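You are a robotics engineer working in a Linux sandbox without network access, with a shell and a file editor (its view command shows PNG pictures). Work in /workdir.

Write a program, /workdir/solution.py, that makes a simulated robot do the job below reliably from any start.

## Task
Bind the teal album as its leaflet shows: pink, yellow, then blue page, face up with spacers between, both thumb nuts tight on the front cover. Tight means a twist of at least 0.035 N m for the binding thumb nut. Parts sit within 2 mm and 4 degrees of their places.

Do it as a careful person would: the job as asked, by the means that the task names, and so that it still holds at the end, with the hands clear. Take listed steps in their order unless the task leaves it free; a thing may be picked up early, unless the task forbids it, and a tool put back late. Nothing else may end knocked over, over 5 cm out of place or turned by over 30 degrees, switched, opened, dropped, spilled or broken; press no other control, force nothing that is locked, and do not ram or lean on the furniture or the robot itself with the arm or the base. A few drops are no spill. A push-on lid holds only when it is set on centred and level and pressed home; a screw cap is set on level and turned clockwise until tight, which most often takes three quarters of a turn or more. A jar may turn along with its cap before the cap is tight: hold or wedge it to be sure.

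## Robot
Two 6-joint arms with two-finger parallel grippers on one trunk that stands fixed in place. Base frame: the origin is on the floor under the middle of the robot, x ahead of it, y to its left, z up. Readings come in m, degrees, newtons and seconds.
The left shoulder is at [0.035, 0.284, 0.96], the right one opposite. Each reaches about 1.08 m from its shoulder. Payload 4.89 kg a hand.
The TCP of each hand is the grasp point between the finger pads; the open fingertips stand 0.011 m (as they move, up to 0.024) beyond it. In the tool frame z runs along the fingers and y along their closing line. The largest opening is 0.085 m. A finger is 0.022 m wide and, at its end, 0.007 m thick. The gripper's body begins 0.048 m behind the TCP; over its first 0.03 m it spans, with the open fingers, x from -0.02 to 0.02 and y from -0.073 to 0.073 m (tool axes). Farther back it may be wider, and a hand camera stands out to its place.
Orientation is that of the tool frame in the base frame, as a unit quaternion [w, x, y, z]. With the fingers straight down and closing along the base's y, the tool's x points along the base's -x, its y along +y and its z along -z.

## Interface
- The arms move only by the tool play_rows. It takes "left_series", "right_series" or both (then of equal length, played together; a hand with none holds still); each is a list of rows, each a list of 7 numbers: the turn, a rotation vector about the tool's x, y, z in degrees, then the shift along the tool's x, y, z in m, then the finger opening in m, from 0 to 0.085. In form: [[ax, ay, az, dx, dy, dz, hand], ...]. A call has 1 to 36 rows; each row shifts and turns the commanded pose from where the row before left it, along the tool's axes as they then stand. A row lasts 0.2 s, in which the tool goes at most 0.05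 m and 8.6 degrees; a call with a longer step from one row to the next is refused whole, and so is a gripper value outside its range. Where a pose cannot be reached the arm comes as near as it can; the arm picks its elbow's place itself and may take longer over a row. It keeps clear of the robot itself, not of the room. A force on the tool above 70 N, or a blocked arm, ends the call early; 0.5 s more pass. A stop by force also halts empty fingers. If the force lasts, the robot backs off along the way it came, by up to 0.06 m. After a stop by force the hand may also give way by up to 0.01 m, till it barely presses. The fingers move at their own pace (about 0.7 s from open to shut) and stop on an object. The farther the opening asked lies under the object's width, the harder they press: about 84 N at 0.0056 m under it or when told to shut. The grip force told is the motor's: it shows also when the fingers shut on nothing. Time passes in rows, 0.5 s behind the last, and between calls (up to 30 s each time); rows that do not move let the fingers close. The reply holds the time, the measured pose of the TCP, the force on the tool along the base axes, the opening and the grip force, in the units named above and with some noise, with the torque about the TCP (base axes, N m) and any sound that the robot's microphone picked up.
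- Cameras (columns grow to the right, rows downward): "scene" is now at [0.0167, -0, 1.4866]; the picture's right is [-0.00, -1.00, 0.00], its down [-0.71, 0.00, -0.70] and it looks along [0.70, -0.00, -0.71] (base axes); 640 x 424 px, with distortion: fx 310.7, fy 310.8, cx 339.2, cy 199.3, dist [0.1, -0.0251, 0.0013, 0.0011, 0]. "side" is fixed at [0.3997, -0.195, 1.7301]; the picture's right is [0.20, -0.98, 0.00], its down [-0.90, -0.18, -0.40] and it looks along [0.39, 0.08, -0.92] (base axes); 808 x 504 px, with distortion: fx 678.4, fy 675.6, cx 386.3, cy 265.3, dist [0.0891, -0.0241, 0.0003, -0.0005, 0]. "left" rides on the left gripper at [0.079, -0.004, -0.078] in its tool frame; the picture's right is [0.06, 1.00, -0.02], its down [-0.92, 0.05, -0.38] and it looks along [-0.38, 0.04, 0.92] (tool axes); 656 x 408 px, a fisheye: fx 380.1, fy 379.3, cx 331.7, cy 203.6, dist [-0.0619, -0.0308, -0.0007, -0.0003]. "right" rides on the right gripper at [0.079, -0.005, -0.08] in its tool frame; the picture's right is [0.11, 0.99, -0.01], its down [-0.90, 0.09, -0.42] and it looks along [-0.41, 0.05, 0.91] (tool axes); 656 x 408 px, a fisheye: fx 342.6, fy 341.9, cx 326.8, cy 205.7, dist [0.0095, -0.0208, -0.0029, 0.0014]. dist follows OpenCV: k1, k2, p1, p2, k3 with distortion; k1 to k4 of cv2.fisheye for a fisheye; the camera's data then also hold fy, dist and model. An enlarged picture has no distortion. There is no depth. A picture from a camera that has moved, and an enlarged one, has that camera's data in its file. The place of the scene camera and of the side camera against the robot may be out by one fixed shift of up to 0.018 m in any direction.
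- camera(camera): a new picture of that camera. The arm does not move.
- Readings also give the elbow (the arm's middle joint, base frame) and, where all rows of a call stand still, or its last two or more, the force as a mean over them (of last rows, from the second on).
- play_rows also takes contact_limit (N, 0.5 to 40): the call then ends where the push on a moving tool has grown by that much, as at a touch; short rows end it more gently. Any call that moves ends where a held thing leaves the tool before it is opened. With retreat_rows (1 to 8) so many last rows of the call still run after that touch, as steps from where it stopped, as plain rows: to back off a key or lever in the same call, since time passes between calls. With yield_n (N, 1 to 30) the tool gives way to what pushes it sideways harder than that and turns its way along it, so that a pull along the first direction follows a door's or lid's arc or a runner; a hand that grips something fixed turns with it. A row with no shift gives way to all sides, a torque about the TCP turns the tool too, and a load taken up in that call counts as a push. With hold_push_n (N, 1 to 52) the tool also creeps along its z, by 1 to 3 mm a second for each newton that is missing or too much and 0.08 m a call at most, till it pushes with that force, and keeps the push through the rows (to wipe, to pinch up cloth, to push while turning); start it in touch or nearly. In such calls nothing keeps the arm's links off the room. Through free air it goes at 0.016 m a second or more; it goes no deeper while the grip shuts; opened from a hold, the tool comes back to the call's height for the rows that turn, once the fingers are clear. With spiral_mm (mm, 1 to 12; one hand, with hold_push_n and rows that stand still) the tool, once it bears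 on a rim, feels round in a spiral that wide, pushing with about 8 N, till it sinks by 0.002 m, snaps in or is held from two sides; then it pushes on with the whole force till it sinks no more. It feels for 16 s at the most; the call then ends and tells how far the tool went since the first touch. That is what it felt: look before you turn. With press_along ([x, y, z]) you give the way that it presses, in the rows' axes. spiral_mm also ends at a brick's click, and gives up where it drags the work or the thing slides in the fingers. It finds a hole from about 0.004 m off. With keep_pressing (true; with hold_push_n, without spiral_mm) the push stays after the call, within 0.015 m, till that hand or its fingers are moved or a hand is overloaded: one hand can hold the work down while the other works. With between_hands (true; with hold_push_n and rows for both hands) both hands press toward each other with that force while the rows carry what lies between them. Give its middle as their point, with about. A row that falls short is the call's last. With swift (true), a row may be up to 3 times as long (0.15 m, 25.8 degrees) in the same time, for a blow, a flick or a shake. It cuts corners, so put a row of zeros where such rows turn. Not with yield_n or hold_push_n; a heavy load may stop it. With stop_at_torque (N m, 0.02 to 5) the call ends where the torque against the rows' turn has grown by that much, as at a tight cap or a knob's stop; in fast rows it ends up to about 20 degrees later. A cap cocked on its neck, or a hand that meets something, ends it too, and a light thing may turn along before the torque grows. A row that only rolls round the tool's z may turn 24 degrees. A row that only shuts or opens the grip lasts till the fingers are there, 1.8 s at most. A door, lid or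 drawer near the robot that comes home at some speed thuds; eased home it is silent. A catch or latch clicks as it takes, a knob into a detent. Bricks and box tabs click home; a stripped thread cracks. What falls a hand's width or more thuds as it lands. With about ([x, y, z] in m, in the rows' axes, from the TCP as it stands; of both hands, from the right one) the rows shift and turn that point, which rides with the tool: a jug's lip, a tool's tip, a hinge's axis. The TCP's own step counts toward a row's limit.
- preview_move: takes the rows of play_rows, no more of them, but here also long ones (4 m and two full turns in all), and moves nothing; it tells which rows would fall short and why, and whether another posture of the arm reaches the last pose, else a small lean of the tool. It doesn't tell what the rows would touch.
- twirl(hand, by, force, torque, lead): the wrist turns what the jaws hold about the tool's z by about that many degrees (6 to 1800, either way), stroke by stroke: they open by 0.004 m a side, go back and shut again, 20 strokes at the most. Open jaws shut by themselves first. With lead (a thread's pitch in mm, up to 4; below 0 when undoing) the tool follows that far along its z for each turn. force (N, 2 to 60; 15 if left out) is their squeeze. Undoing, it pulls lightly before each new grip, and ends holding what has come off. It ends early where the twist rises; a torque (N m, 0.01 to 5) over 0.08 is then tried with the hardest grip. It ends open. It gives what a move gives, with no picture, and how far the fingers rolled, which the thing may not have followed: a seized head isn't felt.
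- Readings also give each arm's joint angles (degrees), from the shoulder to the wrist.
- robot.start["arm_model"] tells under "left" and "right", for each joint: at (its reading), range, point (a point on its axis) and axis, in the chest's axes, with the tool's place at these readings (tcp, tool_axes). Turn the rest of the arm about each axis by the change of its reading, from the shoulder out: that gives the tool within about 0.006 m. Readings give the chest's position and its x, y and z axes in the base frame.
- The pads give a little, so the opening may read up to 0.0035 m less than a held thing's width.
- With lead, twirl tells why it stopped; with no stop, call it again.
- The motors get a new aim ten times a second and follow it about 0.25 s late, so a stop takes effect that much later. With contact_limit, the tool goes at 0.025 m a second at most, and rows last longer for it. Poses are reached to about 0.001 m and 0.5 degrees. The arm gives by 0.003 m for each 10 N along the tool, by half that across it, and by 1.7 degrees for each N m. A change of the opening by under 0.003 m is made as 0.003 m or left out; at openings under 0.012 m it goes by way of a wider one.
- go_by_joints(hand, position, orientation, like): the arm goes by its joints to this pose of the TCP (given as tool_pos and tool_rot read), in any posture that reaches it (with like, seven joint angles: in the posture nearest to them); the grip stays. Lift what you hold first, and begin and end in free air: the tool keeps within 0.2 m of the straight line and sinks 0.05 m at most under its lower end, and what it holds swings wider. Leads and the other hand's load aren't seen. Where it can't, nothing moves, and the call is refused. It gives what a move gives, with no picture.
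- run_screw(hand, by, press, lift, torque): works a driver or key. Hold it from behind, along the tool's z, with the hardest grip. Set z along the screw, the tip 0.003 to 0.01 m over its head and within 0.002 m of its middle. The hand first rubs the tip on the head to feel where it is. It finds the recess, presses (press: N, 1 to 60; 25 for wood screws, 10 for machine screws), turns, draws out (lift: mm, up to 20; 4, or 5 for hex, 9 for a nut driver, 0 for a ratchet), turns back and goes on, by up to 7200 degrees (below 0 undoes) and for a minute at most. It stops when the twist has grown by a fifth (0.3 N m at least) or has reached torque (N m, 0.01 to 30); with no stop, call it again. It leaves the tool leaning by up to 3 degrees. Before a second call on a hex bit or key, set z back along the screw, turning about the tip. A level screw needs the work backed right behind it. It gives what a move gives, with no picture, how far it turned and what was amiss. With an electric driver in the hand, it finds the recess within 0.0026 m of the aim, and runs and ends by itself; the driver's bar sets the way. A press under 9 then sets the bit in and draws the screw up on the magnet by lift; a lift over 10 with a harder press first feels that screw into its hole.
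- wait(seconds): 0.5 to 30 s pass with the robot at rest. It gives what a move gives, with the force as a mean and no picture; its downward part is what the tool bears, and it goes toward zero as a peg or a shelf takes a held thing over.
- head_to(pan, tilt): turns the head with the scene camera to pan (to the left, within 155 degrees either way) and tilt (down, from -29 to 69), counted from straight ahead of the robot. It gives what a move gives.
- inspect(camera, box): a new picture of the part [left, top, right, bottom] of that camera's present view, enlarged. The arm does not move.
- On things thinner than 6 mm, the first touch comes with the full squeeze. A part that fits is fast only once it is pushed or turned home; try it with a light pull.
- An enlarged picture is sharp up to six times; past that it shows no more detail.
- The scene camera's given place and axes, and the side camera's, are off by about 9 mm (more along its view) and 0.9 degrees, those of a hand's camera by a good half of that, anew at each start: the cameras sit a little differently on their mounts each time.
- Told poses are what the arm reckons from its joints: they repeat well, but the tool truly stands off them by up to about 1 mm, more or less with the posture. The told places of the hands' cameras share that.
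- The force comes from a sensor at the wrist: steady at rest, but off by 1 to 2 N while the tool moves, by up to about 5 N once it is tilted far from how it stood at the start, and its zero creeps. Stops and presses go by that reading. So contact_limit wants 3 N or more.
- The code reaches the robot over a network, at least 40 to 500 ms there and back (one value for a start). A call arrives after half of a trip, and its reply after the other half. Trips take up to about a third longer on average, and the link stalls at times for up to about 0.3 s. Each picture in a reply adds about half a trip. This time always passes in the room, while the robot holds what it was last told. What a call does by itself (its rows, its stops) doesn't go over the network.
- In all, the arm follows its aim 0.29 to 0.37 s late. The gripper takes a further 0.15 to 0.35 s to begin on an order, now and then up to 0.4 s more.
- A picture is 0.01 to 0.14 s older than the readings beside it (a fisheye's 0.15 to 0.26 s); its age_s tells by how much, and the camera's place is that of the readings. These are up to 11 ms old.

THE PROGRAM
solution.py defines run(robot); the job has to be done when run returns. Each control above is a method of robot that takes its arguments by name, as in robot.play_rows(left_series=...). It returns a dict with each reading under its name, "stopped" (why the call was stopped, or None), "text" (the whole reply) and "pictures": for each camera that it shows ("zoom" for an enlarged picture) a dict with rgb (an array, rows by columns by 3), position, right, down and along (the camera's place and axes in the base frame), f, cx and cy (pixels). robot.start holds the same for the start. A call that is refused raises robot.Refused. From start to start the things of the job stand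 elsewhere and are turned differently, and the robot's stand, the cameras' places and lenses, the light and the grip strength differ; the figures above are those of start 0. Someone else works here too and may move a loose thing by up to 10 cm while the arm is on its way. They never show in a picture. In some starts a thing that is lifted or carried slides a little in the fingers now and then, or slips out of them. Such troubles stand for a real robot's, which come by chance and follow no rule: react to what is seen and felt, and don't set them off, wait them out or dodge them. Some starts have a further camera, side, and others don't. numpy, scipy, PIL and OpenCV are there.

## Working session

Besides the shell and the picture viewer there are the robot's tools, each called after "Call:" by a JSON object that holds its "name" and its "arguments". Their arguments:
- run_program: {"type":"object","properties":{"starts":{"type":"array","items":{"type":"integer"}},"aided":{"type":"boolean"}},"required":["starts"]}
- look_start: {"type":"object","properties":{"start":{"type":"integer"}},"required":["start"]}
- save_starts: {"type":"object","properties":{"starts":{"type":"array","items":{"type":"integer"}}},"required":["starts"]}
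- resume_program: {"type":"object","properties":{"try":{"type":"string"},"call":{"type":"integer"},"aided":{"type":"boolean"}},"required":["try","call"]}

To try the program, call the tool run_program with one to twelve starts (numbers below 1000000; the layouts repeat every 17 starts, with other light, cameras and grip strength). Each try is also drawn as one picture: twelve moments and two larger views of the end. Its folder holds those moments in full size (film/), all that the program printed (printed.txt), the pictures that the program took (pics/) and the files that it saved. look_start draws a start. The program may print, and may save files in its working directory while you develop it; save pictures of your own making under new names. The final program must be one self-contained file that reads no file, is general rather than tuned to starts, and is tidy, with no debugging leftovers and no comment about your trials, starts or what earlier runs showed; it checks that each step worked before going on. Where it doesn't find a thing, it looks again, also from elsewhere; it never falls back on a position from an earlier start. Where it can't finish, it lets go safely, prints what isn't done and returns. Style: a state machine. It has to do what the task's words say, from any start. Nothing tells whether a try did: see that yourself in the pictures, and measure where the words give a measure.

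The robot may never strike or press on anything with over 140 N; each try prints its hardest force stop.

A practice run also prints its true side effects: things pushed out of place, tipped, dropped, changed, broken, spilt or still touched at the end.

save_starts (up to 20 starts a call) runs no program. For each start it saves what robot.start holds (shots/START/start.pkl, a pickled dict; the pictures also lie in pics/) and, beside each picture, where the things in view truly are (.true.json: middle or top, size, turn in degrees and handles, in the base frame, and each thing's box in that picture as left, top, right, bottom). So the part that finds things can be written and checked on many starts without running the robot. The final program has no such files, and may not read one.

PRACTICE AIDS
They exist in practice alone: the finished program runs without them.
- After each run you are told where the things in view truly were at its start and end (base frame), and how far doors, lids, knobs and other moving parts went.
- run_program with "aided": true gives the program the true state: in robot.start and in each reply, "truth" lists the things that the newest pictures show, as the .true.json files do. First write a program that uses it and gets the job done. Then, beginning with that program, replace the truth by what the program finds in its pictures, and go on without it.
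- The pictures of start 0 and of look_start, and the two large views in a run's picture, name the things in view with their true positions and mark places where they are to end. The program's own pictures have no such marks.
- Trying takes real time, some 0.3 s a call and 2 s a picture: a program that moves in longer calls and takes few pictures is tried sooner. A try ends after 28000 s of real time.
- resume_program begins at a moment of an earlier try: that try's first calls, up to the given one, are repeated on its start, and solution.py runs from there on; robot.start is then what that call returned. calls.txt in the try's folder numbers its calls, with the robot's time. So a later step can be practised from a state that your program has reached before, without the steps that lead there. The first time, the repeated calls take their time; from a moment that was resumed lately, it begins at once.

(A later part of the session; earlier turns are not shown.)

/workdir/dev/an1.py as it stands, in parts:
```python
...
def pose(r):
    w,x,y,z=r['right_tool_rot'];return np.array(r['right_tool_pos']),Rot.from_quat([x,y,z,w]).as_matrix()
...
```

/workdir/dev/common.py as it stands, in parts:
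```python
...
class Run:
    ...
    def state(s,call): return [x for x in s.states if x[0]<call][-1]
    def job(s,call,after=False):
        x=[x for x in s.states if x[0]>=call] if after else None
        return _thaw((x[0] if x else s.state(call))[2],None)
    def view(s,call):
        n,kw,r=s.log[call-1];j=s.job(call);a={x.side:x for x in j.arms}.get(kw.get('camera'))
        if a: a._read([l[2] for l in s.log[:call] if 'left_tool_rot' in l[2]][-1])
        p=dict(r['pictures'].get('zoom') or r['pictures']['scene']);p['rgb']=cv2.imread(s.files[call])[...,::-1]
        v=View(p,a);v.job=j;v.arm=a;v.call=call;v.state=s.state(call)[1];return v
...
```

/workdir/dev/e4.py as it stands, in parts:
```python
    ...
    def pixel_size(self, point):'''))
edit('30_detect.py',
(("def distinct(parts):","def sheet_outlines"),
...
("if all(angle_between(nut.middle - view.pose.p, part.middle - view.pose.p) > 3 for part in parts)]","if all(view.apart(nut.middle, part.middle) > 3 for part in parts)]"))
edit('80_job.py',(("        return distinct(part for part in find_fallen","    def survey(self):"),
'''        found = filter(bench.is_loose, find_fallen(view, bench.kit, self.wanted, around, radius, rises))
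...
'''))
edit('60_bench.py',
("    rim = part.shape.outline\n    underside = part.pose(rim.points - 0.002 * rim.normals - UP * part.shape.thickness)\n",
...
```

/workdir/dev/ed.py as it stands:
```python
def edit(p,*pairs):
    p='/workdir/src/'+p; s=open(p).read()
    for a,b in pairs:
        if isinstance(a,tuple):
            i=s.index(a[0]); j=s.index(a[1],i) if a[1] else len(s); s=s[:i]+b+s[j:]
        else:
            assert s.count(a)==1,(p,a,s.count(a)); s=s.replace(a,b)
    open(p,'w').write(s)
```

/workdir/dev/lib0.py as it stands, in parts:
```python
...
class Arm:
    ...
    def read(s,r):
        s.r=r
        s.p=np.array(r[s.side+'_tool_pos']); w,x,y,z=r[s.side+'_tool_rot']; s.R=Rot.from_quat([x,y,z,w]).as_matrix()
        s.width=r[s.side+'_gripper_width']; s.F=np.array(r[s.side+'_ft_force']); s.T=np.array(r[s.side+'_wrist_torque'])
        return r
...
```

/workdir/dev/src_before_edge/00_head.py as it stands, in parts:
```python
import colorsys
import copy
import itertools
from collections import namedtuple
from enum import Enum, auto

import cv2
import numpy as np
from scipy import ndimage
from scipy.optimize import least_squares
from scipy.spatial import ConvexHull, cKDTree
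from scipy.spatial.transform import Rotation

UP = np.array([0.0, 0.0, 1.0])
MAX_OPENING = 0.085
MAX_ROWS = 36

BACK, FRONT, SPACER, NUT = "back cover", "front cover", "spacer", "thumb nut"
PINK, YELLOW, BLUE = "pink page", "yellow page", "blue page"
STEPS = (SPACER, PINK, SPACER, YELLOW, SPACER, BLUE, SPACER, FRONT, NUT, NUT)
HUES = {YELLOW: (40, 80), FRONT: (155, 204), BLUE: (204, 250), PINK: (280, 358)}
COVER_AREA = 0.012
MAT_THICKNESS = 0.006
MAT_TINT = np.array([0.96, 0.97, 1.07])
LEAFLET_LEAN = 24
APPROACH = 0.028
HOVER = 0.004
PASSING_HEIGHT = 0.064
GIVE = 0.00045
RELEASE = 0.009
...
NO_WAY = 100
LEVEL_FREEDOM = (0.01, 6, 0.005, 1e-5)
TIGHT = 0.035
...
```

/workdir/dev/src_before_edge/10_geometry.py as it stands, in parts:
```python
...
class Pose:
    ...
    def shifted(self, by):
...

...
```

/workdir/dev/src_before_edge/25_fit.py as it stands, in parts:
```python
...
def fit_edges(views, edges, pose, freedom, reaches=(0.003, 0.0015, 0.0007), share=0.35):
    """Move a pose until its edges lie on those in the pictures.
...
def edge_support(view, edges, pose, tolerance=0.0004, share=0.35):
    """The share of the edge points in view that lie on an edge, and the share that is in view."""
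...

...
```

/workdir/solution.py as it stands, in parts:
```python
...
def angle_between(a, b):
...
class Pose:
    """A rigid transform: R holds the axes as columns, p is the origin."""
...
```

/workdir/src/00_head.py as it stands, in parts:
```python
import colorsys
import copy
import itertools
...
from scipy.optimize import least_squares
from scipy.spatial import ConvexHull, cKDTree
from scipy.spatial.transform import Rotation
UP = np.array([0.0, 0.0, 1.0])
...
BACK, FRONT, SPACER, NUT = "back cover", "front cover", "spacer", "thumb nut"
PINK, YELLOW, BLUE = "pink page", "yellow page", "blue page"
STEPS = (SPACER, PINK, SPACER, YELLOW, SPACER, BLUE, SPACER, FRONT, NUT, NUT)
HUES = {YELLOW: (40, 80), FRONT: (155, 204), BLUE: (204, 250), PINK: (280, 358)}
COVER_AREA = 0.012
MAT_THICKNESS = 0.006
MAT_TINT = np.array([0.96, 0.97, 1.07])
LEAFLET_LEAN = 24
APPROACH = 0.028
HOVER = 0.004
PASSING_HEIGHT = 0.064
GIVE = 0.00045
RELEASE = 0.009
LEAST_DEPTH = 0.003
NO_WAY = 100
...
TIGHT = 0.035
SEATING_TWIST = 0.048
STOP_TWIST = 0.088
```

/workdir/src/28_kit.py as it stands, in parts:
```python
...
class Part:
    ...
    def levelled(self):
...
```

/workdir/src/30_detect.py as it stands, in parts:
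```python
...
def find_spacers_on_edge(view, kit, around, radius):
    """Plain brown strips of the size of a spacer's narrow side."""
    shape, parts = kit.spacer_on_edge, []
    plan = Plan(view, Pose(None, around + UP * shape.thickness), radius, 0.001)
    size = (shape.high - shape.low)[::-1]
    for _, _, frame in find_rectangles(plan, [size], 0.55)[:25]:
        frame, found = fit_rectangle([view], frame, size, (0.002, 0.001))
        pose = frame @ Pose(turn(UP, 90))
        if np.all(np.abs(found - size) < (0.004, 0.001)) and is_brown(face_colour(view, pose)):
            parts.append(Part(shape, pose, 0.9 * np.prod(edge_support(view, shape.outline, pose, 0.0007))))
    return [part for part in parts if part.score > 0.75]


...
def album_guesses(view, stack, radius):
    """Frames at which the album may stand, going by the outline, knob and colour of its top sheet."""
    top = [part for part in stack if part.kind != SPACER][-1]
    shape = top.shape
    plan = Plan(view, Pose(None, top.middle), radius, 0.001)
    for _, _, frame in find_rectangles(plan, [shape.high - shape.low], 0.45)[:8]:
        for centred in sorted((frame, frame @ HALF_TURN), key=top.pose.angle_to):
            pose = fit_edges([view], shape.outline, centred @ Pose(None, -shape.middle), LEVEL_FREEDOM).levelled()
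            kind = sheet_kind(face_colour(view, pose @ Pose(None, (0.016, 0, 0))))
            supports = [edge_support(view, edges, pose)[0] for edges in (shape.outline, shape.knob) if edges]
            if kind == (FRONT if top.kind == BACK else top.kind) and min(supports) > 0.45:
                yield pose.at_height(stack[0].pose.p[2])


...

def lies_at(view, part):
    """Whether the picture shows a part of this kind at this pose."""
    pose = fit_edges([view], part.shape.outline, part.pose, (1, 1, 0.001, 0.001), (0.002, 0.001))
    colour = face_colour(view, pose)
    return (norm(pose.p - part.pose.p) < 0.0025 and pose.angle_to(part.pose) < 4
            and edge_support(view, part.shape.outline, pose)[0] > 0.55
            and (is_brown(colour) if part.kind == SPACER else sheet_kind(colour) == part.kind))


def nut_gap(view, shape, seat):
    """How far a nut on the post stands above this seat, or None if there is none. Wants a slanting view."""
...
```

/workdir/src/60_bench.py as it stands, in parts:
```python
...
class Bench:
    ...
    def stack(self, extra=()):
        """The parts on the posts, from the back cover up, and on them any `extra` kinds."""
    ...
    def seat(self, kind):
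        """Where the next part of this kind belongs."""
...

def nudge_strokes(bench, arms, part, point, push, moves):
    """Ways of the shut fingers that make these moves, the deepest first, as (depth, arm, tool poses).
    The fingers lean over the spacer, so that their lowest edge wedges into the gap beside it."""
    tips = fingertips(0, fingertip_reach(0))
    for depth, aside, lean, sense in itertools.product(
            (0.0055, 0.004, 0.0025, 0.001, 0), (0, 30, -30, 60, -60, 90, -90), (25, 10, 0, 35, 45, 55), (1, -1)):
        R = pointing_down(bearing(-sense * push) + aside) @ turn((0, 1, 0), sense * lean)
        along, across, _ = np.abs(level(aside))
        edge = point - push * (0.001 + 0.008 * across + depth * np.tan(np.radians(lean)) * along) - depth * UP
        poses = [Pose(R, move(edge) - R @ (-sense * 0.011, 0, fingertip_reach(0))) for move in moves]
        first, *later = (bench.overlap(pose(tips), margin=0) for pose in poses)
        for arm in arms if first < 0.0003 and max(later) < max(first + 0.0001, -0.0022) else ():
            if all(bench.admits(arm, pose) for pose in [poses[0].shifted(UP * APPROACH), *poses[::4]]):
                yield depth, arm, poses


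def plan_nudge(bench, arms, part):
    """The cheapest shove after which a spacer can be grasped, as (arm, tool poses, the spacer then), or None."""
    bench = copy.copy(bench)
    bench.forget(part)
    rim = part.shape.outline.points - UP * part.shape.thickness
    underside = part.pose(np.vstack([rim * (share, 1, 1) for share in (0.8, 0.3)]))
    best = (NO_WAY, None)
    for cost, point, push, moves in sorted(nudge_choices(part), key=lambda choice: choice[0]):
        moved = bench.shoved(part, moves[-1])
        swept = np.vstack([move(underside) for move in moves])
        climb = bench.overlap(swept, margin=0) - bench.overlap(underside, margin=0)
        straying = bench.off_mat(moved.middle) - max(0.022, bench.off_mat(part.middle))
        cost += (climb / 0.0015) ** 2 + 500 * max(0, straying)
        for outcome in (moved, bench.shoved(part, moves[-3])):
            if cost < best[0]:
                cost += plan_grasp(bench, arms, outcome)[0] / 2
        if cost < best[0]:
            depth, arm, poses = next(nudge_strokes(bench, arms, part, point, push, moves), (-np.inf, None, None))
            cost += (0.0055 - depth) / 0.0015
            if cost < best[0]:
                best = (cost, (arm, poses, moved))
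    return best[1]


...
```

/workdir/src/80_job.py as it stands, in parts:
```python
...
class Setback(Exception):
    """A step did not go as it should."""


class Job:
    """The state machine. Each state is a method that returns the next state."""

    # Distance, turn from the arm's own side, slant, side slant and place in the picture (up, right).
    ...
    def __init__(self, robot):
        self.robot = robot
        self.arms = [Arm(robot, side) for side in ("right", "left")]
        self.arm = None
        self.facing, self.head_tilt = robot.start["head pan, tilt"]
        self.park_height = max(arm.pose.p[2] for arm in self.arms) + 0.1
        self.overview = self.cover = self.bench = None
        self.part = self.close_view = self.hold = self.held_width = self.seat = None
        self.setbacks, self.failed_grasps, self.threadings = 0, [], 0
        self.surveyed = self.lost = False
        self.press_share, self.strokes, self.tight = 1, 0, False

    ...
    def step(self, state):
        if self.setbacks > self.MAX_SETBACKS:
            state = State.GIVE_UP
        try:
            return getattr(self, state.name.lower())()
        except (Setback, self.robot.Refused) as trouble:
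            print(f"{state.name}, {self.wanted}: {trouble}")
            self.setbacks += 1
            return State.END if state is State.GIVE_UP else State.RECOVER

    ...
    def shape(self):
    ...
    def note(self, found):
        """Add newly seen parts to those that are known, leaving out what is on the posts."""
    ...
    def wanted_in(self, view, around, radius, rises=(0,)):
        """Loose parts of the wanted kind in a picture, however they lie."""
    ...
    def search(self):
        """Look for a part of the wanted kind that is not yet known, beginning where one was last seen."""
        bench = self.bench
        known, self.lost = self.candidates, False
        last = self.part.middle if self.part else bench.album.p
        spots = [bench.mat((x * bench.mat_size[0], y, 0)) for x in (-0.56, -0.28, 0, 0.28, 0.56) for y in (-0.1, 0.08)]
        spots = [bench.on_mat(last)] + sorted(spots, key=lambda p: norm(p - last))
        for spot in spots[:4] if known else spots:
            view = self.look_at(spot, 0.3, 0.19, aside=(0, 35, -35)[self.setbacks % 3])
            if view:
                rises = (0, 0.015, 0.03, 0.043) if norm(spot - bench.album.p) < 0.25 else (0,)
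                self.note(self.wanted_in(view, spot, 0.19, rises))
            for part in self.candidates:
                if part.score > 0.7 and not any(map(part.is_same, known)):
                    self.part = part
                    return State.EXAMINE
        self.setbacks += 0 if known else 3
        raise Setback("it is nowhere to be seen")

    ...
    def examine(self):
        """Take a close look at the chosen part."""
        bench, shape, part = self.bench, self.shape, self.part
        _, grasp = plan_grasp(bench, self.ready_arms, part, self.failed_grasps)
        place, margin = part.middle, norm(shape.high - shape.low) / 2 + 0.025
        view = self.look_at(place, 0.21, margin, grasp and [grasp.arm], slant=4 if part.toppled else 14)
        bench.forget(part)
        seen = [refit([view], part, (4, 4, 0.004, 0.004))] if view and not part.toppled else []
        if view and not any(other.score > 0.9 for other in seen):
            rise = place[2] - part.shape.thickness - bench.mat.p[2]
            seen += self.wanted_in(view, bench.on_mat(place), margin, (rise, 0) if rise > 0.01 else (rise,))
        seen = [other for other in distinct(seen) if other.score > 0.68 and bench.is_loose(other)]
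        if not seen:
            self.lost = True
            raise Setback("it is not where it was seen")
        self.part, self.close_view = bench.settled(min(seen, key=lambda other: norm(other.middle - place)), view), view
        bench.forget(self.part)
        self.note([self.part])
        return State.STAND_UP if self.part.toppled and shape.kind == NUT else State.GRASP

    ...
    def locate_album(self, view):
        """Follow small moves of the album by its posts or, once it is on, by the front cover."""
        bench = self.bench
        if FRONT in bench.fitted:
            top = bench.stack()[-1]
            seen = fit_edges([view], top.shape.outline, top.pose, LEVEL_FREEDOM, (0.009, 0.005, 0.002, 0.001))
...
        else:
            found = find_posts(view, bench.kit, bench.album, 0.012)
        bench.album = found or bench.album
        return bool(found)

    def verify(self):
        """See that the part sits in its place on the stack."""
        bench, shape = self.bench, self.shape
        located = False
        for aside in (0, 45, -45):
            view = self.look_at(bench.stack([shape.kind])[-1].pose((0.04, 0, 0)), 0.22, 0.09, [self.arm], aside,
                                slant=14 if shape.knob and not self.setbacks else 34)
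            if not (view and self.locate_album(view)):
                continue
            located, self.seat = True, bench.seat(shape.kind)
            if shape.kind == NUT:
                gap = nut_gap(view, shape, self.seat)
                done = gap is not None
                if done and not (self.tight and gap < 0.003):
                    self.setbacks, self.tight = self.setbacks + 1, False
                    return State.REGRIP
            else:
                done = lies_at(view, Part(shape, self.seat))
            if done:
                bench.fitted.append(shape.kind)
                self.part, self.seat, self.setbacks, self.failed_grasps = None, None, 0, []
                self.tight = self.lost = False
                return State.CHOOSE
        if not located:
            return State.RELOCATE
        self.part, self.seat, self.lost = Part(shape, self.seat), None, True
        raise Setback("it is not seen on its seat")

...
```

```bash
cd /workdir/dev && cat > e6.py <<'E'
from ed import edit
edit('80_job.py',
(("            seen = fit_edges([view], top.shape.outline, top.pose, LEVEL_FREEDOM","        else:\n            found = find_posts"),
"""            seen = fit_edges([view], top.shape.outline, top.pose, LEVEL_FREEDOM, (0.009, 0.005, 0.002, 0.001))
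            found = (edge_support(view, top.shape.outline, seen)[0] > 0.6
                     and seen.levelled().shifted(bench.album.p - top.pose.p))
"""))
edit('00_head.py',("LEVEL_FREEDOM = (0.01, 6, 0.005, 1e-5)","LEVEL_FREEDOM = (0.01, 6, 0.005, 0.001)"))
E
grep -q '0.005, 0.001)' ../src/00_head.py || python3 e6.py
cat > t14.py <<'E'
from common import *
D=[];G=[];miss=[]
for d in sorted(glob.glob('/workdir/runs/02[3569]_*/log.pkl')):
    r=Run(d.split('/')[-2])
    for c in sorted(r.files):
        st=r.state(c)[1]
        if st not in('VERIFY','RELOCATE') or (r.name=='029_start7' and c>280): continue
        j=r.job(c)
        if st=='RELOCATE':
            if c-1 in r.files: continue
            v=r.view(c); o=[]
            for LF in(1e-5,1e-3):
                import common; common.LEVEL_FREEDOM=(0.01,6,0.005,LF); o.append([(g.p[:2]*1e3).round(1).tolist() for g in album_guesses(v,j.bench.stack(),0.19)])
            print(r.name,c,o); continue
        if FRONT not in j.bench.fitted: continue
        v=r.view(c); z=j.bench.album.p[2]
        if not j.locate_album(v): miss.append((r.name,c)); continue
        g=nut_gap(v,j.shape,j.bench.seat(NUT)); D.append((j.bench.album.p[2]-z)*1e3)
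        if j.tight: G.append(np.nan if g is None else g*1e3)
        if abs(D[-1])>1.3: print(r.name,c,round(D[-1],1),g)
print(len(D),'dz',np.percentile(D,[0,5,50,95,100]).round(2),'gap',np.nanpercentile(G,[0,5,50,95,100]).round(2),np.isnan(G).sum(),'miss',miss)
E
python3 t14.py
```

```text
023_start22 270 [[[742.8, 14.0]], [[742.8, 14.0]]]
023_start22 273 [[[742.9, 13.8]], [[742.9, 13.7]]]
026_start13 212 [[[622.5, -9.0]], [[622.5, -9.1]]]
029_start7 268 2.3 0.0010807029864692286
029_start7 270 2.2 0.001695754405291905
029_start7 272 2.5 0.0003922952510816424
029_start7 274 [[[688.9, 116.0], [779.9, 59.5], [706.0, 105.3], [797.1, 49.0]], [[688.6, 116.1], [779.6, 59.7], [705.8, 105.5], [796.7, 49.1]]]
029_start7 277 2.5 0.0010622923004957041
029_start7 279 2.5 0.0016983253694459188
75 dz [-1.22 -0.98 -0.41  2.28  2.49] gap [0.05 0.25 0.98 1.86 2.09] 0 miss []
```

```bash
cd /workdir/dev && cat > e7.py <<'E'
from ed import edit
edit('80_job.py',
(("            seen = fit_edges([view], top.shape.outline, top.pose, LEVEL_FREEDOM","        else:\n            found = find_posts"),
"""            seen = follow_sheet(view, top)
            found = seen and seen.shifted(bench.album.p - top.pose.p)
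"""),
("        self.setbacks, self.failed_grasps, self.threadings = 0, [], 0\n","        self.setbacks, self.failed_grasps, self.refuted, self.threadings = 0, [], [], 0\n"),
("                self.note(self.wanted_in(view, spot, 0.19, rises))\n",
"""                found = self.wanted_in(view, spot, 0.19, rises)
                self.note(part for part in found if sum(map(part.is_same, self.refuted)) < 2)
"""),
("""            self.lost = True
            raise Setback("it is not where it was seen")""","""            self.lost = True
            self.refuted.append(part)
            raise Setback("it is not where it was seen")"""),
("""                self.part, self.seat, self.setbacks, self.failed_grasps = None, None, 0, []
""","""                self.part = self.seat = None
                self.setbacks, self.failed_grasps, self.refuted = 0, [], []
"""))
edit('30_detect.py',
("            pose = fit_edges([view], shape.outline, centred @ Pose(None, -shape.middle), LEVEL_FREEDOM).levelled()\n",
 "            guess = centred @ Pose(None, -shape.middle)\n            pose = fit_edges([view], shape.outline, guess, (0.01, 6, 0.005, 1e-5)).levelled()\n"),
("    return [part for part in parts if part.score > 0.75]\n","    return [part for part in parts if part.score > 0.75 and angle_between(view.pose.p - part.middle, UP) < 30]\n"),
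('''"""Plain brown strips of the size of a spacer's narrow side."""''','''"""Brown strips of the size of a spacer's narrow side, where seen steeply from above."""'''),
("def lies_at(view, part):",
'''def follow_sheet(view, part):
    """The pose of a level sheet that may have moved a little, or None. It keeps its height if the picture allows."""
    for height in (1e-5, 0.002):
        pose = fit_edges([view], part.shape.outline, part.pose, (0.01, 6, 0.005, height), (0.009, 0.005, 0.002, 0.001))
        if edge_support(view, part.shape.outline, pose)[0] > 0.6:
            return pose.levelled()
    return None


def lies_at(view, part):'''))
edit('00_head.py',
("import colorsys\n",'''"""Bind the post album: spacers, pages and front cover go on the two posts, then both thumb nuts are tightened.

The scene camera finds the mat. Each hand camera is calibrated on the dots of the back cover and
then measures the parts. `Job` is the state machine; its regular course is

    ORIENT -> CALIBRATE -> SURVEY, and then for each part
    CHOOSE -> EXAMINE -> GRASP -> ALIGN -> THREAD -> VERIFY                       (spacers and sheets)
    CHOOSE -> EXAMINE -> GRASP -> ALIGN -> MOUNT -> SCREW -> TIGHTEN -> VERIFY    (thumb nuts)

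Its other states deal with parts that have moved, slipped or fallen. Units are metres, degrees,
newtons and newton metres; places are in the base frame unless another frame is named.
"""
import colorsys
'''),
(("HUES = ",None),
'''HUES = {YELLOW: (40, 80), FRONT: (155, 204), BLUE: (204, 250), PINK: (280, 358)}
MAT_TINT = np.array([0.96, 0.97, 1.07])

COVER_AREA = 0.012      # roughly; gives a first idea of the cover's distance
MAT_THICKNESS = 0.006
LEAFLET_LEAN = 24       # from the vertical
APPROACH = 0.028        # length of the straight way onto a part and off it
HOVER = 0.004           # gap between a held part and the tips of the posts
PASSING_HEIGHT = 0.064  # over the back cover, for everything that travels
GIVE = 0.00045          # how far the arm yields for each newton
RELEASE = 0.009         # how much wider the jaws open to let go
LEAST_DEPTH = 0.003     # how far the fingertips have to reach down a part to hold it
NO_WAY = 100            # the cost from which a plan counts as impossible
TIGHT = 0.035           # the twist that the task asks for
SEATING_TWIST = 0.048   # ends the running down of a nut
STOP_TWIST = 0.088      # ends its tightening
'''))
E
grep -q 'def follow_sheet' ../src/30_detect.py || python3 e7.py
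python3 t14.py | tail -1; cd /workdir; dev/build.sh final; awk 'length>120' solution.py; python3 - <<'E'
import ast,re
s=open('/workdir/solution.py').read(); t=ast.parse(s)
names=set()
for n in ast.walk(t):
    if isinstance(n,(ast.FunctionDef,ast.ClassDef)): names.add(n.name)
    if isinstance(n,ast.Name) and isinstance(n.ctx,ast.Store): names.add(n.id)
    if isinstance(n,ast.Attribute) and isinstance(n.ctx,ast.Store): names.add(n.attr)
    if isinstance(n,ast.alias): names.add(n.asname or n.name)
print('used once:',sorted(n for n in names if len(re.findall(r'\b'+n+r'\b',s))==1))
for f in ast.walk(t):
    if isinstance(f,ast.FunctionDef):
        st={n.id for n in ast.walk(f) if isinstance(n,ast.Name) and isinstance(n.ctx,ast.Store)}|{a.arg for a in f.args.args}
        ld={n.id for n in ast.walk(f) if isinstance(n,ast.Name) and isinstance(n.ctx,ast.Load)}
        if st-ld-{'_','self'}: print(f.name,st-ld-{'_','self'})
import builtins
ld={n.id for n in ast.walk(t) if isinstance(n,ast.Name) and isinstance(n.ctx,ast.Load)}
print('undefined:',ld-names-{a.arg for a in ast.walk(t) if isinstance(a,ast.arg)}-set(dir(builtins)))
print([l for l in s.split('\n') if re.search(r'truth|open\(|pickle|debug|TODO',l)])
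E
```

```text
75 dz [-0.   -0.   -0.    2.32  2.58] gap [-0.07  0.18  0.94  1.84  2.06] 0 miss []
  2228  13046 109437 solution.py
used once: ['__add__', '__call__', '__getitem__', '__matmul__', 'align', 'calibrate', 'choose', 'examine', 'finish', 'give_up', 'mount', 'nudge', 'orient', 'regrip', 'relocate', 'screw', 'search', 'stand_up', 'survey', 'tighten', 'tug', 'verify']
nudge_strokes {'part'}
undefined: {'trouble'}
[]
```

```bash
cd /workdir/dev && cat > e8.py <<'E'
from ed import edit
edit('60_bench.py',("def nudge_strokes(bench, arms, part, point, push, moves):","def nudge_strokes(bench, arms, point, push, moves):"),
("nudge_strokes(bench, arms, part, point, push, moves), (","nudge_strokes(bench, arms, point, push, moves), ("))
edit('00_head.py',("from scipy.spatial import ConvexHull, cKDTree","from scipy.spatial import ConvexHull, QhullError, cKDTree"))
edit('80_job.py',('''    """A step did not go as it should."""
''','''    """A step did not go as it should."""


# What the fits raise on a picture that shows too little.
FIT_ERRORS = (ValueError, StopIteration, QhullError, cv2.error)
'''),("except (Setback, self.robot.Refused) as trouble","except (Setback, self.robot.Refused, *FIT_ERRORS) as trouble"))
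E
grep -q FIT_ERRORS ../src/80_job.py || python3 e8.py; cd /workdir; dev/build.sh final; python3 -B -c "import solution; print('imports')"; md5sum solution.py; cp solution.py dev/final_a.py
```

```text
  2232  13064 109574 solution.py
imports
1e69933c476fda5e183bc03b29fd50e0  solution.py
```

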